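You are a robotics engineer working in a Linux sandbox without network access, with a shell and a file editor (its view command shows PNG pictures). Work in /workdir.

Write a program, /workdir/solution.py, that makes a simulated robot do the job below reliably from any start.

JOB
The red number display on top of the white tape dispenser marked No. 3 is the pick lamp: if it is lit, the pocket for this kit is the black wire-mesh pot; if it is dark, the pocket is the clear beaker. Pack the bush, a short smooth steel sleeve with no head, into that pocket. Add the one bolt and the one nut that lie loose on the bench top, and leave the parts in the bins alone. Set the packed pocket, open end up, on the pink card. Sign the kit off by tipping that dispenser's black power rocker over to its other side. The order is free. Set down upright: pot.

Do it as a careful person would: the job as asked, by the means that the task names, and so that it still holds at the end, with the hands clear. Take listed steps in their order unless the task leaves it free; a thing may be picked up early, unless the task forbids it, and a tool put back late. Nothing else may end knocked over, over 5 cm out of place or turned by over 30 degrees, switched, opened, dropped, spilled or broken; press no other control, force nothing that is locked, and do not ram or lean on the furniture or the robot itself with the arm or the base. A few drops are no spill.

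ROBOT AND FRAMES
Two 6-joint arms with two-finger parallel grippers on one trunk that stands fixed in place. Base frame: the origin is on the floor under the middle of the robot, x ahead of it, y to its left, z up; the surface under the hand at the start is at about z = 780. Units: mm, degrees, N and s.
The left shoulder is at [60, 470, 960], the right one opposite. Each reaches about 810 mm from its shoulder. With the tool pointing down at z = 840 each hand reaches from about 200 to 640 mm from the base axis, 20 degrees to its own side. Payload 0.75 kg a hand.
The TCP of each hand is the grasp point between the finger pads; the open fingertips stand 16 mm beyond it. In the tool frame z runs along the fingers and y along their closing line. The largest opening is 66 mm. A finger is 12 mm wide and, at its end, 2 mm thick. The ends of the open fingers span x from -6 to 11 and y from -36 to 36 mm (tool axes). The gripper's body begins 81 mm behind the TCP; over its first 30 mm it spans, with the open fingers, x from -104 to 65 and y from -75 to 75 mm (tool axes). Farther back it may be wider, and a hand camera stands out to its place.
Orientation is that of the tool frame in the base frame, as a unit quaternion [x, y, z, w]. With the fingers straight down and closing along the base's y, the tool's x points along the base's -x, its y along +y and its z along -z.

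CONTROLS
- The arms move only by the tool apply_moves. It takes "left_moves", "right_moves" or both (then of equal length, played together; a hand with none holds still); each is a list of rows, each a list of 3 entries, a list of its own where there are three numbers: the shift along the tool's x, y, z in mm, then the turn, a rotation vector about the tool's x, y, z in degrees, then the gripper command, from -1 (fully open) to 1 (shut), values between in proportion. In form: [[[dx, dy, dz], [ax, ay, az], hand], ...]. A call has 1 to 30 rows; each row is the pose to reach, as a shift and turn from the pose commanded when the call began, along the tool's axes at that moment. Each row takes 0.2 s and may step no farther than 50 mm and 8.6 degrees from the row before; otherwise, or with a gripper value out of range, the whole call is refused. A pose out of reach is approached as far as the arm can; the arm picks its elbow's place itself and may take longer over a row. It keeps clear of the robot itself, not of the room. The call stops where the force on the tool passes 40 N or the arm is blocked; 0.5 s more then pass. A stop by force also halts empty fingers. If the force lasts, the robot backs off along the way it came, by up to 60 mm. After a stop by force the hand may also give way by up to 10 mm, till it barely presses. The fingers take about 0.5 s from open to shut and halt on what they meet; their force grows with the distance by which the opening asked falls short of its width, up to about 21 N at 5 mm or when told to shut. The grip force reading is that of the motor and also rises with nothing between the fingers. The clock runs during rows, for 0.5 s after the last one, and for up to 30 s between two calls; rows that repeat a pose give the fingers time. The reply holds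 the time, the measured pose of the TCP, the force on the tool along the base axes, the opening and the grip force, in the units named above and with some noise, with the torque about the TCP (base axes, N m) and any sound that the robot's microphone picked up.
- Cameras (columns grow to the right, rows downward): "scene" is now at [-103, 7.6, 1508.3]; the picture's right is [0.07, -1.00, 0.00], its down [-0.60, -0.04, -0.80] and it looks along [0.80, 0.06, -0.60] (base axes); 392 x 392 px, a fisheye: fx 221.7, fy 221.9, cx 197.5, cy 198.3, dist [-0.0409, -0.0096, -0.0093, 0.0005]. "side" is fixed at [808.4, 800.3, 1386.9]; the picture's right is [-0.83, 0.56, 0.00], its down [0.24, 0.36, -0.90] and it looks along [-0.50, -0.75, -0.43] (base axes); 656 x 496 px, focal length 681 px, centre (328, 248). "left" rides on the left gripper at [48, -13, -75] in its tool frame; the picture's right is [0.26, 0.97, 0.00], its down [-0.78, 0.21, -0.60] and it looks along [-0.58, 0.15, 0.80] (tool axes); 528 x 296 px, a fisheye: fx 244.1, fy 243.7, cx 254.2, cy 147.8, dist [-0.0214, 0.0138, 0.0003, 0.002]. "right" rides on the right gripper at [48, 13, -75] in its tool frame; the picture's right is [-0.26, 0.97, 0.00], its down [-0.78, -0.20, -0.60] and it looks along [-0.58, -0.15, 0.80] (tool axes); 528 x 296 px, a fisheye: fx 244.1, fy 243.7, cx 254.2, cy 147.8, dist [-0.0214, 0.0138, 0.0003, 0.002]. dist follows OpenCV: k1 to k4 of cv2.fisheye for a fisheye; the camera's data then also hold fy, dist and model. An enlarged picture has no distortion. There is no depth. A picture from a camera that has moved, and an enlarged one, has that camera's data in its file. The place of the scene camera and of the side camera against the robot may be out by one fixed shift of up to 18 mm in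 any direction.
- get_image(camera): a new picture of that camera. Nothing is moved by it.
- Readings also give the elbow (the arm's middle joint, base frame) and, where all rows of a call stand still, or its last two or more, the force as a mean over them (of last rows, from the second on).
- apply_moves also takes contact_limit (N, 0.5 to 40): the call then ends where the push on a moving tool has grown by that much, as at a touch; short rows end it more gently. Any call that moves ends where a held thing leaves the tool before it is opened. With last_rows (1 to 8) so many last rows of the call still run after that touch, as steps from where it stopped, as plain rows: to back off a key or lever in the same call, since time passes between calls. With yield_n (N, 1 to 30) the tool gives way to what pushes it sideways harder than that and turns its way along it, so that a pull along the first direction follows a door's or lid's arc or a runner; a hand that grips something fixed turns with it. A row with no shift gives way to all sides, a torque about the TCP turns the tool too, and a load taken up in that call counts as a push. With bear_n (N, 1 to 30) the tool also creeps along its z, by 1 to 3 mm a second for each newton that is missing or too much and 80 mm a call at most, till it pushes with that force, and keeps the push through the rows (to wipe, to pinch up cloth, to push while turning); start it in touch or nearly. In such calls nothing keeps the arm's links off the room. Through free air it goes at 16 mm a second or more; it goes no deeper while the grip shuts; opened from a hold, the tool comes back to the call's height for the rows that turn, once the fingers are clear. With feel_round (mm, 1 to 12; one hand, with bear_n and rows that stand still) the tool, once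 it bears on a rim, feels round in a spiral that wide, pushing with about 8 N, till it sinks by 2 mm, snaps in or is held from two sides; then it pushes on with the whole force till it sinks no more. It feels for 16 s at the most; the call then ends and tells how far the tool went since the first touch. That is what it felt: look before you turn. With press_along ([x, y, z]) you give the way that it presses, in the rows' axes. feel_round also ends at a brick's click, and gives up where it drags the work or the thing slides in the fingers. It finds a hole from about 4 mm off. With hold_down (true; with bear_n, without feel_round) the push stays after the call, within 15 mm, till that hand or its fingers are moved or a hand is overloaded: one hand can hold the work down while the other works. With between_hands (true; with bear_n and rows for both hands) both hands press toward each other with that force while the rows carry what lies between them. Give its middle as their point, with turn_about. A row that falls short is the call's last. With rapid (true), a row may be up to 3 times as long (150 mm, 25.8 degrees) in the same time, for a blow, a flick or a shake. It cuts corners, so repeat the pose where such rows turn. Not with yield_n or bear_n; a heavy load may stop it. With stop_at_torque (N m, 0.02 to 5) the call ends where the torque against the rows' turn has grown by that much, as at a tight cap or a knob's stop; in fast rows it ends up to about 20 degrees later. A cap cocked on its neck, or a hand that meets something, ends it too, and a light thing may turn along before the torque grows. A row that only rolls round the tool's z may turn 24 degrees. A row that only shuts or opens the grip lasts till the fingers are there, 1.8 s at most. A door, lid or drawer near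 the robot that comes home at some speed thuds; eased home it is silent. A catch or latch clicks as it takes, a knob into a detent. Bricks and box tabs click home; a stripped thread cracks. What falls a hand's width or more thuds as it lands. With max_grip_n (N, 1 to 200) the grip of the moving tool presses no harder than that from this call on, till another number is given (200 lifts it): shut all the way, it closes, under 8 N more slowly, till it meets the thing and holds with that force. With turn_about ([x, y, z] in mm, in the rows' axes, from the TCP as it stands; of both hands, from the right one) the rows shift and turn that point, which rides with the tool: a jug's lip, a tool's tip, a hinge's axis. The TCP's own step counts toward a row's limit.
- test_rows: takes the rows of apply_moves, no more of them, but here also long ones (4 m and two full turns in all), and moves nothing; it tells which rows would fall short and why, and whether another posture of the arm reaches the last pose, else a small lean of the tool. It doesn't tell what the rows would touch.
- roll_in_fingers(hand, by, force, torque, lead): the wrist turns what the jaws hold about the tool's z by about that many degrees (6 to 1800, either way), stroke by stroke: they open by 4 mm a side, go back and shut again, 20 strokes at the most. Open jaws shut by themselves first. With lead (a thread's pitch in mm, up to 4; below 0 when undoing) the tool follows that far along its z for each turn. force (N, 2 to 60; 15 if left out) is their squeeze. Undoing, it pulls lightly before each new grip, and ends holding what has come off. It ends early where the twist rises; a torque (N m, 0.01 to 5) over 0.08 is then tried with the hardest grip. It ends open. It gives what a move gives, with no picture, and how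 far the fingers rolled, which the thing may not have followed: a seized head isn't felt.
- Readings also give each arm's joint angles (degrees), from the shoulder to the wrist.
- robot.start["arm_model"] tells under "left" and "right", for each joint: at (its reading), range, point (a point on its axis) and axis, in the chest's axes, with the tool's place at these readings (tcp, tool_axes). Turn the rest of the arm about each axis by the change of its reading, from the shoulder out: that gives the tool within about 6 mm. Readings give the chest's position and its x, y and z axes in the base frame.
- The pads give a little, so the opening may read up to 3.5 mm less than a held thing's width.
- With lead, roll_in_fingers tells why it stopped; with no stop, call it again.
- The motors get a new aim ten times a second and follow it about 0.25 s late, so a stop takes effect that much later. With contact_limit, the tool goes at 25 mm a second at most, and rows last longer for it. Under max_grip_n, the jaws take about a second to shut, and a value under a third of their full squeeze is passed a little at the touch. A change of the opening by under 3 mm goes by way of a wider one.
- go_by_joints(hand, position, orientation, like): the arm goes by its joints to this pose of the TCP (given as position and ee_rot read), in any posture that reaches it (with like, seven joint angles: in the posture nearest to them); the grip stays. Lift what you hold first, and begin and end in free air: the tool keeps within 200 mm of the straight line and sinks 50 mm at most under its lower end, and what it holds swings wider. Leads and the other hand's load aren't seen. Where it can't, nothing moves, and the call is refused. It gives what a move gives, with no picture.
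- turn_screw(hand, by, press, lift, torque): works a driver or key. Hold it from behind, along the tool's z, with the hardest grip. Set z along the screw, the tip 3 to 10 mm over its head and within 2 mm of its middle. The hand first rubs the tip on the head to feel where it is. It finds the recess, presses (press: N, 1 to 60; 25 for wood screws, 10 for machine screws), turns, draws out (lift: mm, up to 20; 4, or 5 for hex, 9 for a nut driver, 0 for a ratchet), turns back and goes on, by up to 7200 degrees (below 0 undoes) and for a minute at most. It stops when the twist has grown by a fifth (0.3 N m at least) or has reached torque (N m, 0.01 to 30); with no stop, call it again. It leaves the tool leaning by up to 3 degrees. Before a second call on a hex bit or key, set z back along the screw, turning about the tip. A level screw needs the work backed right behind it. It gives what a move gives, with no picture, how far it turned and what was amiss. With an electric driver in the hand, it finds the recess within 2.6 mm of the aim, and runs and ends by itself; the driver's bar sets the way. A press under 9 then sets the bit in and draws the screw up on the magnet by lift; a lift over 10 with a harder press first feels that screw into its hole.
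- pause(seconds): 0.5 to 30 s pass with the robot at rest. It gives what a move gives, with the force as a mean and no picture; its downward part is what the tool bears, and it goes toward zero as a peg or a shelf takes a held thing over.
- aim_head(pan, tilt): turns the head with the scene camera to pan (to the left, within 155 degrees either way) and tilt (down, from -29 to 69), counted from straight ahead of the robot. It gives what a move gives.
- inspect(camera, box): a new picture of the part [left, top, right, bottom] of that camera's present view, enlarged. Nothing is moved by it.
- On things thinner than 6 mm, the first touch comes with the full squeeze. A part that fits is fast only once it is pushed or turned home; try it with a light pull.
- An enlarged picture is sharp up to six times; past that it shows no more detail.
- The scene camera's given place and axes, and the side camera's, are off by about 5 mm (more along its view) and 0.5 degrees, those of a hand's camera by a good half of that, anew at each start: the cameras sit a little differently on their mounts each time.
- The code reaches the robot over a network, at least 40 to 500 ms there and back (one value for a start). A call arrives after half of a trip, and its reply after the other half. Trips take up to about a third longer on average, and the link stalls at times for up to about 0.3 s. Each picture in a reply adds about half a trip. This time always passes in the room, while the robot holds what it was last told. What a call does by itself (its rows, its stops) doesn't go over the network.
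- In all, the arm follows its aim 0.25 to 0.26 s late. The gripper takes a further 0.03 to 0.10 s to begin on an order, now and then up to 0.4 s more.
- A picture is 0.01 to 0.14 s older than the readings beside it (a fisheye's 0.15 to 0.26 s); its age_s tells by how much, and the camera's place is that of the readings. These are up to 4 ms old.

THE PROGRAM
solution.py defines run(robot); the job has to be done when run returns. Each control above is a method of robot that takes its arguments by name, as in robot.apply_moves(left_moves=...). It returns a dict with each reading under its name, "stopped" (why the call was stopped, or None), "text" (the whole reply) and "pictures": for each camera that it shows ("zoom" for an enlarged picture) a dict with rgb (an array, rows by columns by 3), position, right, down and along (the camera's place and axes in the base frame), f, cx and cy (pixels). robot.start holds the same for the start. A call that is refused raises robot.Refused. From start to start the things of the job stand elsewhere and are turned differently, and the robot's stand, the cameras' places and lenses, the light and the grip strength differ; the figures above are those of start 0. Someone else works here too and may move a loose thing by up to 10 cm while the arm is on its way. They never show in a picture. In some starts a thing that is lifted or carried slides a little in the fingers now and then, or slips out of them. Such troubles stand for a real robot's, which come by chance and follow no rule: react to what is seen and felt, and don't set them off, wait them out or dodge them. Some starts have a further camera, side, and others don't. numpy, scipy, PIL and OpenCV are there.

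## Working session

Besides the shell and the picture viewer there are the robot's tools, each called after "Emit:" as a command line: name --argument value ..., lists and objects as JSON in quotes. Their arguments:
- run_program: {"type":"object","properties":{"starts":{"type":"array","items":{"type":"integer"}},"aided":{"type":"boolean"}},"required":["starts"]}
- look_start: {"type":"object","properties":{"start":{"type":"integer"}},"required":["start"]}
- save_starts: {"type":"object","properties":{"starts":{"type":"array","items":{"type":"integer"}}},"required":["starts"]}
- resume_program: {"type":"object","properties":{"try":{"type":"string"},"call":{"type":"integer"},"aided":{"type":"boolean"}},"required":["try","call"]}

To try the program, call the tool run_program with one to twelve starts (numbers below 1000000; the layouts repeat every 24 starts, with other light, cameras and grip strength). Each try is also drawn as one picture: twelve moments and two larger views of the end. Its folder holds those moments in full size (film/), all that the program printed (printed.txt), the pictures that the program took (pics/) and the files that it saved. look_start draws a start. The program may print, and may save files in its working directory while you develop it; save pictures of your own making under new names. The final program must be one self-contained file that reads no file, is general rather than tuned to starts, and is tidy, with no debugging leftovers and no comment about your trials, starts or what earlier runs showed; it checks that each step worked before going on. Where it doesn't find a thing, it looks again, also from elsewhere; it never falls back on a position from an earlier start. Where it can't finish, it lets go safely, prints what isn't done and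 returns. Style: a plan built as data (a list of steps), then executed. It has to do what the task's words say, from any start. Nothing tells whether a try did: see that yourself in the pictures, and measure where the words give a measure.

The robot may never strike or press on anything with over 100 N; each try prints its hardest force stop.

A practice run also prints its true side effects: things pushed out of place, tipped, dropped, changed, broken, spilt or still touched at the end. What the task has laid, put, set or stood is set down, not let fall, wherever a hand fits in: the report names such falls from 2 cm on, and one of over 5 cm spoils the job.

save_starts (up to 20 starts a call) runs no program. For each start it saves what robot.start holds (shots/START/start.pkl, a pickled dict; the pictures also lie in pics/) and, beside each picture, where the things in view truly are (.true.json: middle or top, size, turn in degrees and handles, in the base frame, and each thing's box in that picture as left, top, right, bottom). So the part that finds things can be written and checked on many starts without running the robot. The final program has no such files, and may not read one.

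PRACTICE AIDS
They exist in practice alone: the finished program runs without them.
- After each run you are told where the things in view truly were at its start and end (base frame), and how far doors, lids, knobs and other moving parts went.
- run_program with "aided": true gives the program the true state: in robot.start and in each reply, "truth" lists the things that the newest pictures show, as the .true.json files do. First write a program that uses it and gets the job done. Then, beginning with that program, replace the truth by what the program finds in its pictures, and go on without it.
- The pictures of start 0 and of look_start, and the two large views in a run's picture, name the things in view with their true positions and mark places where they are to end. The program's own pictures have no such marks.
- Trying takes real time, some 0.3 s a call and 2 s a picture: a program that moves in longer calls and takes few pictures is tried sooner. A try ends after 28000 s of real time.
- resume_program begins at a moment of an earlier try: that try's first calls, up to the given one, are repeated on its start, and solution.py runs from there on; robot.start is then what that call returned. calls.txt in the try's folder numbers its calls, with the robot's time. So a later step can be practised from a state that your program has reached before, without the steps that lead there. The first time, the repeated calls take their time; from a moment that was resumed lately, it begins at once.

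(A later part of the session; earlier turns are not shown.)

Emit:
run_program --starts '[35,36,37,38,39,40,42,43,44,45,46,47]' --aided true

```text
start 35: the program ran to its end; ended at 297 s after 174 calls; force stops 0; side effects: none; picture: runs/013_start35/film.png
truly, at the start (base frame, mm): steel spacer middle [353.0, -275.0, 785.0], turned -38.0 degrees; pen pot middle [450.0, -69.0, 829.0], turned -67.0 degrees; bolt middle [413.0, -224.0, 789.0], turned 99.0 degrees; nut middle [520.0, -206.0, 784.0], turned 133.0 degrees; index card middle [402.0, 104.0, 781.0], turned 130.0 degrees; third dispenser power switch middle [698.0, 229.0, 939.0], turned to 7.0 degrees (shut -7.0, open 7.0)
truly, at the end (base frame, mm): steel spacer middle [384.0, 101.0, 791.0], turned -140.0 degrees; pen pot middle [402.0, 89.0, 831.0], turned -43.0 degrees; bolt middle [403.0, 91.0, 801.0], turned 68.0 degrees; nut middle [403.0, 91.0, 790.0], turned -171.0 degrees; index card middle [402.0, 104.0, 781.0], turned 130.0 degrees; third dispenser power switch middle [698.0, 229.0, 939.0], turned to -7.0 degrees (shut -7.0, open 7.0); lab beaker middle [493.0, -375.0, 827.0], turned -90.0 degrees
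truly, parts that move: third dispenser power switch turns from -7 (shut) to 7 (open) degrees: 7 at the start, -7 to 7 on the way, -7 at the end; pressure roller wheel turns from 0 (shut) to 360 (open) degrees: 1.3 at the start, 1.3 to 1.3 on the way, 1.3 at the end; third dispenser mode switch turns from -7 (shut) to 7 (open) degrees: -7 at the start, -7 to -7 on the way, -7 at the end; third dispenser reel hub turns from 0 (shut) to 360 (open) degrees: 0 at the start, 0 to 0 on the way, -0 at the end; third dispenser long length key slides from 0 (shut) to 2 (open) mm: -0 at the start, -0 to -0 on the way, -0 at the end; third dispenser short length key slides from 0 (shut) to 2 (open) mm: -0 at the start, -0 to -0 on the way, -0 at the end; third dispenser tab length key slides from 0 (shut) to 2 (open) mm: -0 at the start, -0 to -0 on the way, -0 at the end; third dispenser feed key slides from 0 (shut) to 2 (open) mm: -0 at the start, -0 to -0 on the way, -0 at the end

start 36: the program ran to its end; ended at 291 s after 194 calls; force stops 0; side effects: none; picture: runs/013_start36/film.png
truly, at the start (base frame, mm): steel spacer middle [391.0, -229.0, 785.0], turned -124.0 degrees; pen pot middle [448.0, -94.0, 829.0], turned -23.0 degrees; bolt middle [329.0, -115.0, 789.0], turned 48.0 degrees; nut middle [323.0, -279.0, 784.0], turned -8.0 degrees; index card middle [285.0, 71.0, 781.0], turned 72.0 degrees; third dispenser power switch middle [648.0, 179.0, 939.0], turned to 7.0 degrees (shut -7.0, open 7.0); third dispenser long length key middle [648.0, 97.0, 936.0], slid to -0.0 (shut 0.0, open 2.0); third dispenser short length key middle [648.0, 116.0, 936.0], slid to -0.0 (shut 0.0, open 2.0); third dispenser mode switch middle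 [648.0, 42.0, 939.0], turned to -7.0 degrees (shut -7.0, open 7.0); third dispenser tab length key middle [648.0, 135.0, 936.0], slid to -0.0 (shut 0.0, open 2.0); third dispenser feed key middle [648.0, 154.0, 936.0], slid to -0.0 (shut 0.0, open 2.0)
truly, at the end (base frame, mm): steel spacer middle [300.0, 73.0, 791.0], turned -39.0 degrees; pen pot middle [290.0, 71.0, 831.0], turned -5.0 degrees; bolt middle [285.0, 66.0, 800.0], turned 76.0 degrees; nut middle [319.0, 72.0, 794.0], turned 100.0 degrees; index card middle [286.0, 75.0, 781.0], turned 72.0 degrees; third dispenser power switch middle [648.0, 179.0, 939.0], turned to -7.0 degrees (shut -7.0, open 7.0); lab beaker middle [485.0, -378.0, 827.0], turned -90.0 degrees
truly, parts that move: third dispenser power switch turns from -7 (shut) to 7 (open) degrees: 7 at the start, -7 to 7 on the way, -7 at the end; third dispenser long length key slides from 0 (shut) to 2 (open) mm: -0 at the start, -0 to -0 on the way, -0 at the end; third dispenser short length key slides from 0 (shut) to 2 (open) mm: -0 at the start, -0 to -0 on the way, -0 at the end; third dispenser mode switch turns from -7 (shut) to 7 (open) degrees: -7 at the start, -7 to -7 on the way, -7 at the end; third dispenser tab length key slides from 0 (shut) to 2 (open) mm: -0 at the start, -0 to -0 on the way, -0 at the end; third dispenser feed key slides from 0 (shut) to 2 (open) mm: -0 at the start, -0 to -0 on the way, -0 at the end; pressure roller wheel turns from 0 (shut) to 360 (open) degrees: 1.3 at the start, 1.3 to 1.3 on the way, 1.3 at the end; third dispenser reel hub turns from 0 (shut) to 360 (open) degrees: 0 at the start, 0 to 0 on the way, -0 at the end
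[32] the bolt is not where it was seen
[143] the right arm was stopped: stopped in row 6 (right hand): the held thing left the tool; the commanded pose is now the measured one

start 37: the program ran to its end; ended at 259 s after 180 calls; force stops 0; side effects: none; picture: runs/013_start37/film.png
truly, at the start (base frame, mm): steel spacer middle [267.0, -228.0, 785.0], turned 153.0 degrees; pen pot middle [405.0, -201.0, 829.0], turned -97.0 degrees; bolt middle [332.0, -56.0, 789.0], turned 20.0 degrees; nut middle [374.0, -272.0, 784.0], turned 114.0 degrees; index card middle [304.0, 79.0, 781.0], turned -82.0 degrees; third dispenser power switch middle [648.0, 229.0, 939.0], turned to 7.0 degrees (shut -7.0, open 7.0); lab beaker middle [443.0, -409.0, 827.0], turned -90.0 degrees
truly, at the end (base frame, mm): steel spacer middle [320.0, 81.0, 791.0], turned -96.0 degrees; pen pot middle [297.0, 79.0, 831.0], turned -62.0 degrees; bolt middle [292.0, 83.0, 794.0], turned 73.0 degrees; nut middle [304.0, 72.0, 790.0], turned 15.0 degrees; index card middle [296.0, 74.0, 781.0], turned -82.0 degrees; third dispenser power switch middle [648.0, 229.0, 939.0], turned to -7.0 degrees (shut -7.0, open 7.0); lab beaker middle [443.0, -409.0, 827.0], turned -90.0 degrees
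truly, parts that move: third dispenser power switch turns from -7 (shut) to 7 (open) degrees: 7 at the start, -7 to 7 on the way, -7 at the end; third dispenser mode switch turns from -7 (shut) to 7 (open) degrees: -7 at the start, -7 to -7 on the way, -7 at the end; pressure roller wheel turns from 0 (shut) to 360 (open) degrees: 1.3 at the start, 1.3 to 1.3 on the way, 1.3 at the end; third dispenser long length key slides from 0 (shut) to 2 (open) mm: -0 at the start, -0 to -0 on the way, -0 at the end; third dispenser short length key slides from 0 (shut) to 2 (open) mm: -0 at the start, -0 to -0 on the way, -0 at the end; third dispenser reel hub turns from 0 (shut) to 360 (open) degrees: 0 at the start, 0 to 0 on the way, -0 at the end; third dispenser tab length key slides from 0 (shut) to 2 (open) mm: -0 at the start, -0 to -0 on the way, -0 at the end; third dispenser feed key slides from 0 (shut) to 2 (open) mm: -0 at the start, -0 to -0 on the way, -0 at the end

start 38: the program ran to its end; ended at 291 s after 194 calls; force stops 0; side effects: none; picture: runs/013_start38/film.png
truly, at the start (base frame, mm): steel spacer middle [281.0, 94.0, 785.0], turned -77.0 degrees; pen pot middle [423.0, 32.0, 829.0], turned 179.0 degrees; bolt middle [286.0, 172.0, 789.0], turned 91.0 degrees; nut middle [354.0, -120.0, 784.0], turned -83.0 degrees; index card middle [387.0, 241.0, 781.0], turned -134.0 degrees; third dispenser power switch middle [648.0, 279.0, 939.0], turned to 7.0 degrees (shut -7.0, open 7.0); third dispenser feed key middle [648.0, 254.0, 936.0], slid to -0.0 (shut 0.0, open 2.0); third dispenser tab length key middle [648.0, 235.0, 936.0], slid to -0.0 (shut 0.0, open 2.0); third dispenser short length key middle [648.0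, 216.0, 936.0], slid to -0.0 (shut 0.0, open 2.0); third dispenser long length key middle [648.0, 197.0, 936.0], slid to -0.0 (shut 0.0, open 2.0); third dispenser mode switch middle [648.0, 142.0, 939.0], turned to -7.0 degrees (shut -7.0, open 7.0)
truly, at the end (base frame, mm): steel spacer middle [365.0, 217.0, 791.0], turned 157.0 degrees; pen pot middle [376.0, 241.0, 831.0], turned -161.0 degrees; bolt middle [384.0, 239.0, 795.0], turned -52.0 degrees; nut middle [354.0, 239.0, 790.0], turned -76.0 degrees; index card middle [387.0, 241.0, 781.0], turned -134.0 degrees; third dispenser power switch middle [648.0, 279.0, 939.0], turned to -7.0 degrees (shut -7.0, open 7.0)
truly, parts that move: third dispenser power switch turns from -7 (shut) to 7 (open) degrees: 7 at the start, -7 to 7 on the way, -7 at the end; third dispenser feed key slides from 0 (shut) to 2 (open) mm: -0 at the start, -0 to -0 on the way, -0 at the end; third dispenser tab length key slides from 0 (shut) to 2 (open) mm: -0 at the start, -0 to -0 on the way, -0 at the end; third dispenser short length key slides from 0 (shut) to 2 (open) mm: -0 at the start, -0 to -0 on the way, -0 at the end; third dispenser long length key slides from 0 (shut) to 2 (open) mm: -0 at the start, -0 to -0 on the way, -0 at the end; third dispenser mode switch turns from -7 (shut) to 7 (open) degrees: -7 at the start, -7 to -7 on the way, -7 at the end; third dispenser reel hub turns from 0 (shut) to 360 (open) degrees: 0 at the start, 0 to 0 on the way, -0 at the end; pressure roller wheel turns from 0 (shut) to 360 (open) degrees: 1.3 at the start, 1.3 to 1.3 on the way, 1.3 at the end
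[72] the bolt is not where it was seen
[117] the left arm was stopped: stopped in row 6 (left hand): the held thing left the tool; the commanded pose is now the measured one

start 39: the program ran to its end; ended at 330 s after 199 calls; force stops 0; side effects: none; picture: runs/013_start39/film.png
truly, at the start (base frame, mm): steel spacer middle [314.0, -240.0, 785.0], turned -17.0 degrees; pen pot middle [450.0, 10.0, 829.0], turned 2.0 degrees; bolt middle [272.0, -142.0, 789.0], turned 121.0 degrees; nut middle [472.0, -186.0, 784.0], turned -127.0 degrees; index card middle [313.0, 141.0, 781.0], turned 165.0 degrees; third dispenser power switch middle [648.0, 329.0, 939.0], turned to 7.0 degrees (shut -7.0, open 7.0)
truly, at the end (base frame, mm): steel spacer middle [326.0, 123.0, 791.0], turned -138.0 degrees; pen pot middle [311.0, 143.0, 831.0], turned -9.0 degrees; bolt middle [310.0, 134.0, 794.0], turned -155.0 degrees; nut middle [311.0, 159.0, 794.0], turned -38.0 degrees; index card middle [313.0, 141.0, 781.0], turned 165.0 degrees; third dispenser power switch middle [648.0, 329.0, 939.0], turned to -7.0 degrees (shut -7.0, open 7.0); lab beaker middle [443.0, -350.0, 827.0], turned -90.0 degrees; third dispenser feed key middle [648.0, 304.0, 936.0], slid to -0.0 (shut 0.0, open 2.0); third dispenser tab length key middle [648.0, 285.0, 936.0], slid to -0.0 (shut 0.0, open 2.0)
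truly, parts that move: third dispenser power switch turns from -7 (shut) to 7 (open) degrees: 7 at the start, -7 to 7 on the way, -7 at the end; third dispenser feed key slides from 0 (shut) to 2 (open) mm: -0 at the start, -0 to -0 on the way, -0 at the end; third dispenser tab length key slides from 0 (shut) to 2 (open) mm: -0 at the start, -0 to -0 on the way, -0 at the end; third dispenser mode switch turns from -7 (shut) to 7 (open) degrees: -7 at the start, -7 to -7 on the way, -7 at the end; third dispenser long length key slides from 0 (shut) to 2 (open) mm: -0 at the start, -0 to -0 on the way, -0 at the end; third dispenser reel hub turns from 0 (shut) to 360 (open) degrees: 0 at the start, 0 to 0 on the way, -0 at the end; pressure roller wheel turns from 0 (shut) to 360 (open) degrees: 1.3 at the start, 1.3 to 1.3 on the way, 1.3 at the end; third dispenser short length key slides from 0 (shut) to 2 (open) mm: -0 at the start, -0 to -0 on the way, -0 at the end

start 40: the program ran to its end; ended at 296 s after 150 calls; force stops 0; side effects: none; picture: runs/013_start40/film.png
truly, at the start (base frame, mm): steel spacer middle [421.0, -265.0, 785.0], turned 107.0 degrees; pen pot middle [335.0, -205.0, 829.0], turned 83.0 degrees; bolt middle [402.0, -110.0, 789.0], turned 153.0 degrees; nut middle [363.0, -299.0, 784.0], turned 95.0 degrees; index card middle [376.0, 57.0, 781.0], turned 2.0 degrees; third dispenser power switch middle [648.0, 279.0, 939.0], turned to 7.0 degrees (shut -7.0, open 7.0); third dispenser mode switch middle [648.0, 142.0, 939.0], turned to -7.0 degrees (shut -7.0, open 7.0)
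truly, at the end (base frame, mm): steel spacer middle [367.0, 39.0, 791.0], turned 36.0 degrees; pen pot middle [370.0, 56.0, 831.0], turned 106.0 degrees; bolt middle [375.0, 59.0, 800.0], turned -119.0 degrees; nut middle [364.0, 63.0, 790.0], turned 91.0 degrees; index card middle [376.0, 56.0, 781.0], turned 2.0 degrees; third dispenser power switch middle [648.0, 279.0, 939.0], turned to -7.0 degrees (shut -7.0, open 7.0); lab beaker middle [443.0, -447.0, 827.0], turned -90.0 degrees
truly, parts that move: third dispenser power switch turns from -7 (shut) to 7 (open) degrees: 7 at the start, -7 to 7 on the way, -7 at the end; third dispenser mode switch turns from -7 (shut) to 7 (open) degrees: -7 at the start, -7 to -7 on the way, -7 at the end; pressure roller wheel turns from 0 (shut) to 360 (open) degrees: 1.3 at the start, 1.3 to 1.3 on the way, 1.3 at the end; third dispenser reel hub turns from 0 (shut) to 360 (open) degrees: 0 at the start, 0 to 0 on the way, -0 at the end; third dispenser long length key slides from 0 (shut) to 2 (open) mm: -0 at the start, -0 to -0 on the way, -0 at the end; third dispenser short length key slides from 0 (shut) to 2 (open) mm: -0 at the start, -0 to -0 on the way, -0 at the end; third dispenser tab length key slides from 0 (shut) to 2 (open) mm: -0 at the start, -0 to -0 on the way, -0 at the end; third dispenser feed key slides from 0 (shut) to 2 (open) mm: -0 at the start, -0 to -0 on the way, -0 at the end

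start 42: the program ran to its end; ended at 306 s after 187 calls; force stops 0; side effects: none; picture: runs/013_start42/film.png
truly, at the start (base frame, mm): steel spacer middle [436.0, -75.0, 785.0], turned -65.0 degrees; pen pot middle [455.0, 35.0, 829.0], turned 43.0 degrees; bolt middle [315.0, 161.0, 789.0], turned -7.0 degrees; nut middle [358.0, 92.0, 784.0], turned -136.0 degrees; index card middle [298.0, 275.0, 781.0], turned 98.0 degrees; third dispenser power switch middle [648.0, 329.0, 939.0], turned to 7.0 degrees (shut -7.0, open 7.0); third dispenser tab length key middle [648.0, 285.0, 936.0], slid to -0.0 (shut 0.0, open 2.0); third dispenser short length key middle [648.0, 266.0, 936.0], slid to -0.0 (shut 0.0, open 2.0); third dispenser feed key middle [648.0, 304.0, 936.0], slid to -0.0 (shut 0.0, open 2.0); third dispenser long length key middle [648.0, 247.0, 936.0], slid to -0.0 (shut 0.0, open 2.0); third dispenser mode switch middle [648.0, 192.0, 939.0], turned to -7.0 degrees (shut -7.0, open 7.0)
truly, at the end (base frame, mm): steel spacer middle [294.0, 256.0, 791.0], turned -49.0 degrees; pen pot middle [288.0, 258.0, 831.0], turned 28.0 degrees; bolt middle [299.0, 265.0, 794.0], turned -57.0 degrees; nut middle [269.0, 255.0, 790.0], turned -123.0 degrees; index card middle [292.0, 266.0, 781.0], turned 95.0 degrees; third dispenser power switch middle [648.0, 329.0, 939.0], turned to -7.0 degrees (shut -7.0, open 7.0); third dispenser feed key middle [648.0, 304.0, 936.0], slid to -0.0 (shut 0.0, open 2.0); third dispenser tab length key middle [648.0, 285.0, 936.0], slid to -0.0 (shut 0.0, open 2.0)
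truly, parts that move: third dispenser power switch turns from -7 (shut) to 7 (open) degrees: 7 at the start, -7 to 7 on the way, -7 at the end; third dispenser tab length key slides from 0 (shut) to 2 (open) mm: -0 at the start, -0 to -0 on the way, -0 at the end; third dispenser short length key slides from 0 (shut) to 2 (open) mm: -0 at the start, -0 to -0 on the way, -0 at the end; third dispenser feed key slides from 0 (shut) to 2 (open) mm: -0 at the start, -0 to -0 on the way, -0 at the end; third dispenser long length key slides from 0 (shut) to 2 (open) mm: -0 at the start, -0 to -0 on the way, -0 at the end; third dispenser mode switch turns from -7 (shut) to 7 (open) degrees: -7 at the start, -7 to -7 on the way, -7 at the end; third dispenser reel hub turns from 0 (shut) to 360 (open) degrees: 0 at the start, 0 to 0 on the way, -0 at the end; pressure roller wheel turns from 0 (shut) to 360 (open) degrees: 1.3 at the start, 1.3 to 1.3 on the way, 1.3 at the end
[29] the pot is not where it was seen
[132] the left arm was stopped: stopped in row 6 (left hand): the held thing left the tool; the commanded pose is now the measured one

start 43: the program ran to its end; ended at 517 s after 369 calls; force stops 0; side effects: none; picture: runs/013_start43/film.png
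truly, at the start (base frame, mm): steel spacer middle [348.0, -180.0, 785.0], turned -55.0 degrees; pen pot middle [471.0, -98.0, 829.0], turned -87.0 degrees; bolt middle [335.0, -104.0, 789.0], turned -149.0 degrees; nut middle [369.0, -390.0, 784.0], turned 65.0 degrees; index card middle [363.0, 77.0, 781.0], turned 146.0 degrees; third dispenser power switch middle [648.0, 329.0, 939.0], turned to 7.0 degrees (shut -7.0, open 7.0); lab beaker middle [443.0, -400.0, 827.0], turned -90.0 degrees; third dispenser mode switch middle [648.0, 192.0, 939.0], turned to -7.0 degrees (shut -7.0, open 7.0)
truly, at the end (base frame, mm): steel spacer middle [444.0, -84.0, 789.0], turned -122.0 degrees; pen pot middle [459.0, -93.0, 829.0], turned -92.0 degrees; bolt middle [461.0, -89.0, 793.0], turned -141.0 degrees; nut middle [369.0, -390.0, 784.0], turned 65.0 degrees; index card middle [363.0, 77.0, 781.0], turned 146.0 degrees; third dispenser power switch middle [648.0, 329.0, 939.0], turned to 7.0 degrees (shut -7.0, open 7.0); lab beaker middle [443.0, -400.0, 827.0], turned -90.0 degrees; third dispenser feed key middle [648.0, 304.0, 936.0], slid to -0.0 (shut 0.0, open 2.0)
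truly, parts that move: third dispenser power switch turns from -7 (shut) to 7 (open) degrees: 7 at the start, 7 to 7 on the way, 7 at the end; third dispenser mode switch turns from -7 (shut) to 7 (open) degrees: -7 at the start, -7 to -7 on the way, -7 at the end; third dispenser feed key slides from 0 (shut) to 2 (open) mm: -0 at the start, -0 to -0 on the way, -0 at the end; third dispenser tab length key slides from 0 (shut) to 2 (open) mm: -0 at the start, -0 to -0 on the way, -0 at the end; pressure roller wheel turns from 0 (shut) to 360 (open) degrees: 1.3 at the start, 1.3 to 1.3 on the way, 1.3 at the end; third dispenser reel hub turns from 0 (shut) to 360 (open) degrees: 0 at the start, 0 to 0 on the way, 0 at the end; third dispenser short length key slides from 0 (shut) to 2 (open) mm: -0 at the start, -0 to -0 on the way, -0 at the end
[141] the nut is not in the right hand
[192] the nut is not in the right hand
[243] the nut is not in the right hand
[296] the nut is not in the right hand
[347] the nut is not in the right hand
[399] the nut is not in the right hand
[450] the nut is not in the right hand
[501] the nut is not in the right hand

start 44: the program ran to its end; ended at 291 s after 191 calls; force stops 0; side effects: card was pushed out of place; picture: runs/013_start44/film.png
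truly, at the start (base frame, mm): steel spacer middle [263.0, -131.0, 785.0], turned -70.0 degrees; pen pot middle [436.0, 36.0, 829.0], turned -5.0 degrees; bolt middle [318.0, 86.0, 789.0], turned -119.0 degrees; nut middle [320.0, -132.0, 784.0], turned 139.0 degrees; index card middle [313.0, 219.0, 781.0], turned -63.0 degrees; third dispenser power switch middle [648.0, 329.0, 939.0], turned to 7.0 degrees (shut -7.0, open 7.0); third dispenser mode switch middle [648.0, 192.0, 939.0], turned to -7.0 degrees (shut -7.0, open 7.0); third dispenser long length key middle [648.0, 247.0, 936.0], slid to -0.0 (shut 0.0, open 2.0); third dispenser short length key middle [648.0, 266.0, 936.0], slid to -0.0 (shut 0.0, open 2.0); third dispenser tab length key middle [648.0, 285.0, 936.0], slid to -0.0 (shut 0.0, open 2.0); third dispenser feed key middle [648.0, 304.0, 936.0], slid to -0.0 (shut 0.0, open 2.0)
truly, at the end (base frame, mm): steel spacer middle [252.0, 272.0, 791.0], turned 139.0 degrees; pen pot middle [250.0, 286.0, 831.0], turned 6.0 degrees; bolt middle [255.0, 284.0, 795.0], turned -46.0 degrees; nut middle [230.0, 282.0, 794.0], turned 102.0 degrees; index card middle [250.0, 282.0, 781.0], turned -45.0 degrees; third dispenser power switch middle [648.0, 329.0, 939.0], turned to -7.0 degrees (shut -7.0, open 7.0); third dispenser feed key middle [648.0, 304.0, 936.0], slid to -0.0 (shut 0.0, open 2.0); third dispenser tab length key middle [648.0, 285.0, 936.0], slid to -0.0 (shut 0.0, open 2.0)
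truly, parts that move: third dispenser power switch turns from -7 (shut) to 7 (open) degrees: 7 at the start, -7 to 7 on the way, -7 at the end; third dispenser mode switch turns from -7 (shut) to 7 (open) degrees: -7 at the start, -7 to -7 on the way, -7 at the end; third dispenser long length key slides from 0 (shut) to 2 (open) mm: -0 at the start, -0 to -0 on the way, -0 at the end; third dispenser short length key slides from 0 (shut) to 2 (open) mm: -0 at the start, -0 to -0 on the way, -0 at the end; third dispenser tab length key slides from 0 (shut) to 2 (open) mm: -0 at the start, -0 to -0 on the way, -0 at the end; third dispenser feed key slides from 0 (shut) to 2 (open) mm: -0 at the start, -0 to -0 on the way, -0 at the end; third dispenser reel hub turns from 0 (shut) to 360 (open) degrees: 0 at the start, 0 to 0 on the way, -0 at the end; pressure roller wheel turns from 0 (shut) to 360 (open) degrees: 1.3 at the start, 1.3 to 1.3 on the way, 1.3 at the end
[148] the nut is not in the left hand

start 45: the program ran to its end; ended at 226 s after 151 calls; force stops 0; side effects: none; picture: runs/013_start45/film.png
truly, at the start (base frame, mm): steel spacer middle [335.0, -385.0, 785.0], turned -72.0 degrees; pen pot middle [463.0, -102.0, 829.0], turned -156.0 degrees; bolt middle [296.0, -165.0, 789.0], turned -111.0 degrees; nut middle [488.0, -286.0, 784.0], turned -133.0 degrees; index card middle [297.0, 68.0, 781.0], turned -70.0 degrees; third dispenser power switch middle [648.0, 229.0, 939.0], turned to 7.0 degrees (shut -7.0, open 7.0); lab beaker middle [443.0, -400.0, 827.0], turned -90.0 degrees
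truly, at the end (base frame, mm): steel spacer middle [297.0, 65.0, 791.0], turned -112.0 degrees; pen pot middle [293.0, 53.0, 831.0], turned -126.0 degrees; bolt middle [300.0, 43.0, 794.0], turned -120.0 degrees; nut middle [277.0, 53.0, 790.0], turned -54.0 degrees; index card middle [297.0, 68.0, 781.0], turned -70.0 degrees; third dispenser power switch middle [648.0, 229.0, 939.0], turned to -7.0 degrees (shut -7.0, open 7.0); lab beaker middle [443.0, -400.0, 827.0], turned -90.0 degrees
truly, parts that move: third dispenser power switch turns from -7 (shut) to 7 (open) degrees: 7 at the start, -7 to 7 on the way, -7 at the end; pressure roller wheel turns from 0 (shut) to 360 (open) degrees: 1.3 at the start, 1.3 to 1.3 on the way, 1.3 at the end; third dispenser mode switch turns from -7 (shut) to 7 (open) degrees: -7 at the start, -7 to -7 on the way, -7 at the end; third dispenser reel hub turns from 0 (shut) to 360 (open) degrees: 0 at the start, 0 to 0 on the way, -0 at the end; third dispenser long length key slides from 0 (shut) to 2 (open) mm: -0 at the start, -0 to -0 on the way, -0 at the end; third dispenser short length key slides from 0 (shut) to 2 (open) mm: -0 at the start, -0 to -0 on the way, -0 at the end; third dispenser tab length key slides from 0 (shut) to 2 (open) mm: -0 at the start, -0 to -0 on the way, -0 at the end; third dispenser feed key slides from 0 (shut) to 2 (open) mm: -0 at the start, -0 to -0 on the way, -0 at the end

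start 46: the program ran to its end; ended at 241 s after 149 calls; force stops 0; side effects: none; picture: runs/013_start46/film.png
truly, at the start (base frame, mm): steel spacer middle [418.0, -311.0, 785.0], turned -70.0 degrees; pen pot middle [476.0, -219.0, 829.0], turned -77.0 degrees; bolt middle [321.0, -241.0, 789.0], turned 34.0 degrees; nut middle [402.0, -407.0, 784.0], turned -41.0 degrees; index card middle [472.0, -92.0, 781.0], turned -22.0 degrees; third dispenser power switch middle [698.0, 329.0, 939.0], turned to 7.0 degrees (shut -7.0, open 7.0)
truly, at the end (base frame, mm): steel spacer middle [484.0, -87.0, 791.0], turned -159.0 degrees; pen pot middle [465.0, -81.0, 831.0], turned -61.0 degrees; bolt middle [460.0, -73.0, 794.0], turned 52.0 degrees; nut middle [480.0, -72.0, 790.0], turned -132.0 degrees; index card middle [476.0, -87.0, 781.0], turned -21.0 degrees; third dispenser power switch middle [698.0, 329.0, 939.0], turned to -7.0 degrees (shut -7.0, open 7.0); lab beaker middle [493.0, -420.0, 827.0], turned -90.0 degrees
truly, parts that move: third dispenser power switch turns from -7 (shut) to 7 (open) degrees: 7 at the start, -7 to 7 on the way, -7 at the end; pressure roller wheel turns from 0 (shut) to 360 (open) degrees: 1.3 at the start, 1.3 to 1.3 on the way, 1.3 at the end; third dispenser mode switch turns from -7 (shut) to 7 (open) degrees: -7 at the start, -7 to -7 on the way, -7 at the end; third dispenser reel hub turns from 0 (shut) to 360 (open) degrees: 0 at the start, -0.1 to 0 on the way, -0.1 at the end; third dispenser long length key slides from 0 (shut) to 2 (open) mm: -0 at the start, -0 to -0 on the way, -0 at the end; third dispenser feed key slides from 0 (shut) to 2 (open) mm: -0 at the start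, -0 to -0 on the way, -0 at the end; third dispenser tab length key slides from 0 (shut) to 2 (open) mm: -0 at the start, -0 to -0 on the way, -0 at the end; third dispenser short length key slides from 0 (shut) to 2 (open) mm: -0 at the start, -0 to -0 on the way, -0 at the end

start 47: the program ran to its end; ended at 244 s after 161 calls; force stops 0; side effects: none; picture: runs/013_start47/film.png
truly, at the start (base frame, mm): steel spacer middle [338.0, -278.0, 785.0], turned 117.0 degrees; pen pot middle [403.0, -144.0, 829.0], turned 86.0 degrees; bolt middle [407.0, -23.0, 789.0], turned -94.0 degrees; nut middle [286.0, -230.0, 784.0], turned -56.0 degrees; index card middle [348.0, 40.0, 781.0], turned -89.0 degrees; third dispenser power switch middle [648.0, 279.0, 939.0], turned to 7.0 degrees (shut -7.0, open 7.0); lab beaker middle [443.0, -346.0, 827.0], turned -90.0 degrees; third dispenser mode switch middle [648.0, 142.0, 939.0], turned to -7.0 degrees (shut -7.0, open 7.0)
truly, at the end (base frame, mm): steel spacer middle [344.0, 38.0, 791.0], turned -95.0 degrees; pen pot middle [341.0, 40.0, 831.0], turned 106.0 degrees; bolt middle [329.0, 47.0, 792.0], turned -128.0 degrees; nut middle [360.0, 51.0, 790.0], turned -49.0 degrees; index card middle [348.0, 40.0, 781.0], turned -89.0 degrees; third dispenser power switch middle [648.0, 279.0, 939.0], turned to -7.0 degrees (shut -7.0, open 7.0); lab beaker middle [443.0, -346.0, 827.0], turned -90.0 degrees
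truly, parts that move: third dispenser power switch turns from -7 (shut) to 7 (open) degrees: 7 at the start, -7 to 7 on the way, -7 at the end; third dispenser mode switch turns from -7 (shut) to 7 (open) degrees: -7 at the start, -7 to -7 on the way, -7 at the end; pressure roller wheel turns from 0 (shut) to 360 (open) degrees: 1.3 at the start, 1.3 to 1.3 on the way, 1.3 at the end; third dispenser reel hub turns from 0 (shut) to 360 (open) degrees: 0 at the start, 0 to 0 on the way, -0 at the end; third dispenser feed key slides from 0 (shut) to 2 (open) mm: -0 at the start, -0 to -0 on the way, -0 at the end; third dispenser roller knob turns from -70 (shut) to 70 (open) degrees: 70 at the start, 70 to 70 on the way, 70 at the end; third dispenser tab length key slides from 0 (shut) to 2 (open) mm: -0 at the start, -0 to -0 on the way, -0 at the end; third dispenser short length key slides from 0 (shut) to 2 (open) mm: -0 at the start, -0 to -0 on the way, -0 at the end
```

```bash
cd /workdir; ls; ls src dev runs; wc -l src/* dev/*; cat src/10_head.py src/15_things.py src/20_picture.py
```

```text
dev
pics
runs
shots
solution.py
src
start0
view
dev:
arm0.py
build.sh
lib.py
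logs.py
mont.py
moves.py
plantest.py
probe3.py
probe4.py
probe5.py
probe6.py
shim.py
showlog.py
stub.py
sysid.py
track.py

runs:
003_start0
004_start11
004_start3
004_start9
005_start3
006_start9
007_start24
007_start25
007_start26
008_start26
009_start25
009_start27
010_start25
010_start26
010_start27
011_start25
011_start33
012_start28
012_start29
012_start30
012_start31
012_start32
012_start34
013_start35
013_start36
013_start37
013_start38
013_start39
013_start40
013_start42
013_start43
013_start44
013_start45
013_start46
013_start47

src:
10_head.py
15_things.py
20_picture.py
40_arm.py
50_plan.py
60_job.py
   44 src/10_head.py
   21 src/15_things.py
   32 src/20_picture.py
  224 src/40_arm.py
  240 src/50_plan.py
  239 src/60_job.py
   24 dev/arm0.py
    9 dev/build.sh
   73 dev/lib.py
   12 dev/logs.py
   15 dev/mont.py
   12 dev/moves.py
   23 dev/plantest.py
   52 dev/probe3.py
   62 dev/probe4.py
   42 dev/probe5.py
   19 dev/probe6.py
   20 dev/shim.py
    8 dev/showlog.py
   40 dev/stub.py
   25 dev/sysid.py
   10 dev/track.py
 1246 total
"""Pack a bush, a bolt and a nut into the pocket that the pick lamp names, set the pocket
on the pink card and tip the tape dispenser's power rocker.

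The head camera surveys the bench, a plan is built from what it shows as a list of steps,
and the steps are carried out under the eye of the hand cameras. Each step checks its own
result; after a failed step, and after the last one, the bench is surveyed anew.

Units are mm, degrees and N. A pose is the array [x, y, z, yaw, lean x, lean y]: the point
between the fingertips, the hand's turn about the vertical, and the angles by which the
fingers point away from straight down.
"""
from collections import namedtuple
from functools import lru_cache
from itertools import product

import cv2
import numpy as np
from scipy import ndimage, optimize
from scipy.spatial.transform import Rotation

BENCH = 780.0
SIDES = ("right", "left")


class Setback(Exception):
    """A step did not work out, so the bench has to be surveyed again."""


def heading(degrees):
    angle = np.radians(degrees)
    return np.stack([np.cos(angle), np.sin(angle)], axis=-1)


def bearing(vector):
    return float(np.degrees(np.arctan2(vector[1], vector[0])))


def wrapped(degrees, period=360.0):
    return (degrees + period / 2) % period - period / 2


def distance(a, b):
    return float(np.hypot(a[0] - b[0], a[1] - b[1]))


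# ---------------------------------------------------------------------------- the things

Cup = namedtuple("Cup", "name radius height bore")
POT = Cup("pot", 40.0, 98.0, 36.5)
BEAKER = Cup("beaker", 36.0, 95.0, 33.0)

Kind = namedtuple("Kind", "name length grip height period")
BUSH = Kind("bush", 32.0, 10.0, 11.0, 180.0)
BOLT = Kind("bolt", 58.0, 10.0, 17.0, 360.0)
NUT = Kind("nut", 18.5, 16.0, 8.0, 60.0)
KINDS = (BUSH, BOLT, NUT)

CARD_SIZE = (127.0, 76.0)

Switch = namedtuple("Switch", "name top half")
ROCKER = Switch("rocker", BENCH + 161.0, 6.5)

Found = namedtuple("Found", "xy yaw score")
Survey = namedtuple("Survey", "front back rocker lit card cups parts")



# ---------------------------------------------------------------------------- pictures

class Picture:
    """A camera's picture with its place and lens."""

    def __init__(self, data, offset=(0.0, 0.0, 0.0)):
        self.rgb = data["rgb"]
        self.position = np.array(data["position"]) + offset
        self.axes = np.array([data["right"], data["down"], data["along"]]).T
        self.focal = np.array([data["f"], data.get("fy", data["f"])])
        self.centre = np.array([data["cx"], data["cy"]])
        self.dist = data.get("dist") if data.get("model") == "fisheye" else None
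        self.size = np.array(self.rgb.shape[1::-1])

    def project(self, points):
        local = (np.asarray(points) - self.position) @ self.axes
        across, depth = local[..., :2], local[..., 2:]
        if self.dist is None:
            return self.centre + self.focal * across / np.maximum(depth, 1e-3)
        off_axis = np.linalg.norm(across, axis=-1, keepdims=True) + 1e-9
        angle = np.arctan2(off_axis, depth)
        bent = angle * np.polyval([*self.dist[::-1], 1.0], np.minimum(angle * angle, 2.5))
        return self.centre + self.focal * across * bent / off_axis

    def box_round(self, point, radius):
        """The square of the picture that holds a ball of this radius round the point."""
        half = self.focal[0] * radius / np.linalg.norm(point - self.position)
        half = min(half, self.size.min() / 2 - 1)
        middle = np.clip(self.project(point), half, self.size - 1 - half)
        return [int(round(edge)) for edge in np.r_[middle - half, middle + half]]
```

```bash
cd /workdir; cat src/40_arm.py
```

```text
# ---------------------------------------------------------------------------- arms

TIP = np.array([3.0, 0.0, 16.0])
FULL_OPENING = 66.0
STRAIGHT_DOWN = np.diag([-1.0, 1.0, -1.0])


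def make_pose(xy, z, yaw, lean=(0.0, 0.0)):
    return np.array([xy[0], xy[1], z, yaw, lean[0], lean[1]], dtype=float)


def shifted(pose, shift):
    return pose + np.pad(np.asarray(shift, dtype=float), (0, 6 - len(shift)))


def at_height(pose, z):
    return shifted(pose, (0.0, 0.0, z - pose[2]))


def turn_matrix(vector):
    return cv2.Rodrigues(np.radians(np.asarray(vector, dtype=float)))[0]


def turn_vector(matrix):
    return Rotation.from_matrix(matrix).as_rotvec(degrees=True)


def tool_axes(pose):
    return turn_matrix((pose[5], -pose[4], 0.0)) @ turn_matrix((0.0, 0.0, pose[3])) @ STRAIGHT_DOWN


def tool_frame(pose):
    axes = tool_axes(pose)
    return pose[:3] - axes @ TIP, axes


def in_short_rows(frames):
    """The tool frames, with more between them wherever one row could not make the step."""
    rows = frames[:1]
    for (tcp, axes), (next_tcp, next_axes) in zip(frames, frames[1:]):
        turn = turn_vector(next_axes @ axes.T)
        count = int(max(np.linalg.norm(next_tcp - tcp) / 45.0, np.linalg.norm(turn) / 8.0)) + 1
        for share in np.arange(1, count + 1) / count:
            rows.append((tcp + share * (next_tcp - tcp), turn_matrix(share * turn) @ axes))
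    return rows


class Chain:
    """The kinematics of one arm."""

    JOINTS = [0, 1, 3, 4, 5, 6]
    LONGEST, COMFORTABLE, SHORTEST = 566.0, 545.0, 200.0

    def __init__(self, start, side):
        model = start["arm_model"][side]
        chest, origin = np.array(start["chest axes"]).T, np.array(start["chest position"])
        self.rest = np.array(model["at"])[self.JOINTS]
        self.limits = np.array(model["range"])[self.JOINTS]
        self.points = np.array(model["point"])[self.JOINTS] @ chest.T + origin
        axes = np.array(model["axis"])[self.JOINTS] @ chest.T
        self.axes = axes / np.linalg.norm(axes, axis=1, keepdims=True)
        self.tcp = chest @ model["tcp"] + origin
        self.tool = chest @ Rotation.from_matrix(np.array(model["tool_axes"]).T).as_matrix()
        self.shoulder = self.points[1]
        self.hand_length = float((self.tcp - self.points[4]) @ self.tool[:, 2])

    def forward(self, joints):
        """The TCP, the tool's axes and the Jacobian at these joint angles."""
        turn, shift, axes, points = np.eye(3), np.zeros(3), [], []
        for axis, point, angle in zip(self.axes, self.points, joints - self.rest):
            axes.append(turn @ axis)
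            points.append(turn @ point + shift)
            step = turn_matrix(axis * angle)
            shift, turn = shift + turn @ (point - step @ point), turn @ step
        tcp, axes = turn @ self.tcp + shift, np.array(axes)
        jacobian = np.vstack([np.radians(np.cross(axes, tcp - points)).T, axes.T])
        return tcp, turn @ self.tool, jacobian

    def inverse(self, tcp, axes, joints):
        for _ in range(40):
            now, now_axes, jacobian = self.forward(joints)
            error = np.r_[tcp - now, turn_vector(axes @ now_axes.T)]
            if np.abs(error).max() < 0.01:
                return joints
            step = np.linalg.solve(jacobian.T @ jacobian + 1e-4 * np.eye(6), jacobian.T @ error)
            joints = joints + step * min(1.0, 12.0 / np.abs(step).max())
        raise Setback("a pose is out of the arm's reach")

    def torques(self, joints, force, moment):
        """What the motors exert beyond the arm's weight, given the force and moment readings."""
        _, axes, jacobian = self.forward(joints)
        turning = jacobian[3:].T
        at_wrist = np.degrees(jacobian[:3].T) - np.cross(turning, self.hand_length * axes[:, 2])
        return -np.r_[at_wrist[:3] @ force / 1000.0, turning[3:] @ moment]

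    def radius(self, joints):
        return distance(self.forward(joints)[0], self.shoulder)

    def azimuth(self, xy):
        return bearing(np.asarray(xy[:2]) - self.shoulder[:2])

    def near_yaw(self, yaw, xy):
        """The same turn of the hand, counted so that the wrist stays within its range."""
        return self.azimuth(xy) + wrapped(yaw - self.azimuth(xy))

    def stretch(self, pose):
        tcp, axes = tool_frame(pose)
        return float(np.linalg.norm(tcp - self.hand_length * axes[:, 2] - self.shoulder))

    def reaches(self, pose):
        outward = pose[4:] @ heading(self.azimuth(pose))
        return (self.SHORTEST < self.stretch(pose) < self.LONGEST and outward > -35.0
                and abs(pose[3] - self.azimuth(pose)) < 150.0)

    def eased(self, pose, most=45):
        """The pose, leant outward as far as it takes to spare the arm a full stretch."""
        outward = np.r_[0.0, 0.0, 0.0, 0.0, heading(self.azimuth(pose))]
        for lean in range(most):
            if self.stretch(pose + lean * outward) < self.COMFORTABLE:
                return pose + lean * outward
        return pose + most * outward


class Arm:
    """Moves one arm along straight lines and makes up for the give and friction of its joints."""

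    GIVE = np.array([0.35, 0.365, 0.21, 1.6, 0.7, 0.0])          # degrees per N m
    FRICTION = np.array([0.3, 2.1, 2.0, 0.09, 0.33, 0.0])        # N m

    def __init__(self, robot, side):
        self.robot, self.side = robot, side
        self.chain = Chain(robot.start, side)
        self.home = make_pose((300.0, self.chain.shoulder[1]), 1135.0, 0.0)
        self.grip = -1.0
        self.read(robot.start)

    def read(self, reply):
        self.tcp = np.array(reply[self.side + "_position"])
        self.axes = Rotation.from_quat(reply[self.side + "_ee_rot"]).as_matrix()
        self.opening = reply[self.side + "_opening"]
        angles = np.array(reply[self.side + "_joint angles"])[Chain.JOINTS]
        self.joints = self.chain.inverse(self.tcp, self.axes, angles)
        self.torques = self.chain.torques(self.joints, np.array(reply[self.side + "_ft_force"]),
                                          np.array(reply[self.side + "_moment"]))
        self.force = np.array(reply[self.side + "_ft_force"])
        self.heard = str(reply.get("heard", ""))
        fingers, tip = self.axes[:, 2], self.tcp + self.axes @ TIP
        lean = heading(bearing(fingers)) * np.degrees(np.arccos(np.clip(-fingers[2], -1.0, 1.0)))
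        level = turn_matrix((-lean[1], lean[0], 0.0)) @ self.axes
        self.pose = make_pose(tip, tip[2], self.chain.near_yaw(bearing(-level[:, 0]), tip), lean)

    def commands_through(self, poses, step):
        """Tool frames to command, beginning with the present one, that lead through the poses."""
        joints, torques, last = self.joints, self.torques, self.pose
        commands = [self.command_for(joints, torques)]
        for pose in poses:
            change = pose - last
            count = max(1.0, np.linalg.norm(change[:3]) / step, np.linalg.norm(change[3:]) / 5.0)
            for share in np.linspace(0.0, 1.0, int(np.ceil(count)) + 1)[1:]:
                onward = self.chain.inverse(*tool_frame(last + share * change), joints)
                lifting = np.array([0.0, 0.006 * (self.chain.radius(onward) - 170.0), 0.4, 0.0, 0.0, 0.0])
                torques = np.clip(torques + 30.0 * (onward - joints), -self.FRICTION - lifting, self.FRICTION)
                joints = onward
                commands.append(self.command_for(joints, torques))
            last = pose
        return commands

    def command_for(self, joints, torques):
        sag = np.array([0.0, 0.0022 * self.chain.radius(joints), 0.35, 0.0, 0.0, 0.0])
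        return self.chain.forward(joints + self.GIVE * torques - sag)[:2]

    def send(self, rows, **options):
        reply = self.robot.apply_moves(**{self.side + "_moves": rows}, **options)
        self.read(reply)
        if reply["stopped"]:
            raise Setback(f"the {self.side} arm was stopped: {reply['stopped']}")

    def move(self, *poses, step=26.0):
        commands = in_short_rows(self.commands_through(poses, step))
        commands += commands[-1:] * 2
        for first in range(0, len(commands) - 1, 30):
            origin, axes = commands[first]
            self.send([[(axes.T @ (tcp - origin)).tolist(), turn_vector(axes.T @ turn).tolist(), self.grip]
                       for tcp, turn in commands[first + 1:first + 31]])

    def settle(self, pose, within=2.0, step=10.0):
        """Moves to the pose and corrects till the readings agree with it."""
        for _ in range(3):
            self.move(pose, step=step)
            if distance(self.pose, pose) < within and abs(self.pose[2] - pose[2]) < 2.0 * within:
                return

    def bear_down(self, force):
        """Creeps straight down for a moment, pushing with this force; tells how far it sank."""
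        height = self.pose[2]
        self.send([[[0.0, 0.0, 0.0], [0.0, 0.0, 0.0], self.grip]] * 8,
                  bear_n=force, press_along=(-self.axes[2]).tolist())
        return height - self.pose[2]

    def touch_down(self, height):
        """Sinks until the hand, or what it holds, rests on a surface at about this height."""
        for _ in range(6):
            if self.bear_down(3.5) < 2.0 and self.pose[2] < height + 14.0:
                self.move(shifted(self.pose, (0.0, 0.0, 1.2)))
                return
            if self.pose[2] < height - 15.0:
                break
        raise Setback(f"the {self.side} hand did not meet the bench where it should")

    def lower(self, pose):
        """Sinks to the pose in short moves; tells whether nothing held the hand back."""
        for stage in np.linspace(self.pose, pose, int((self.pose[2] - pose[2]) / 14.0) + 2)[1:]:
            self.move(at_height(pose, stage[2]), step=4.0)
            if self.pose[2] > stage[2] + 6.0:
                return False
        return True

    def set_opening(self, opening, rows=1):
        grip = float(np.clip(1.0 - 2.0 * opening / FULL_OPENING, -1.0, 1.0))
        ramp = np.linspace(1.0 - 2.0 * min(self.opening / FULL_OPENING, 1.0), grip, rows + 1)[1:]
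        self.grip = grip
        self.send([[[0.0, 0.0, 0.0], [0.0, 0.0, 0.0], float(np.clip(share, -1.0, 1.0))]
                   for share in (*ramp, grip, grip)])
```

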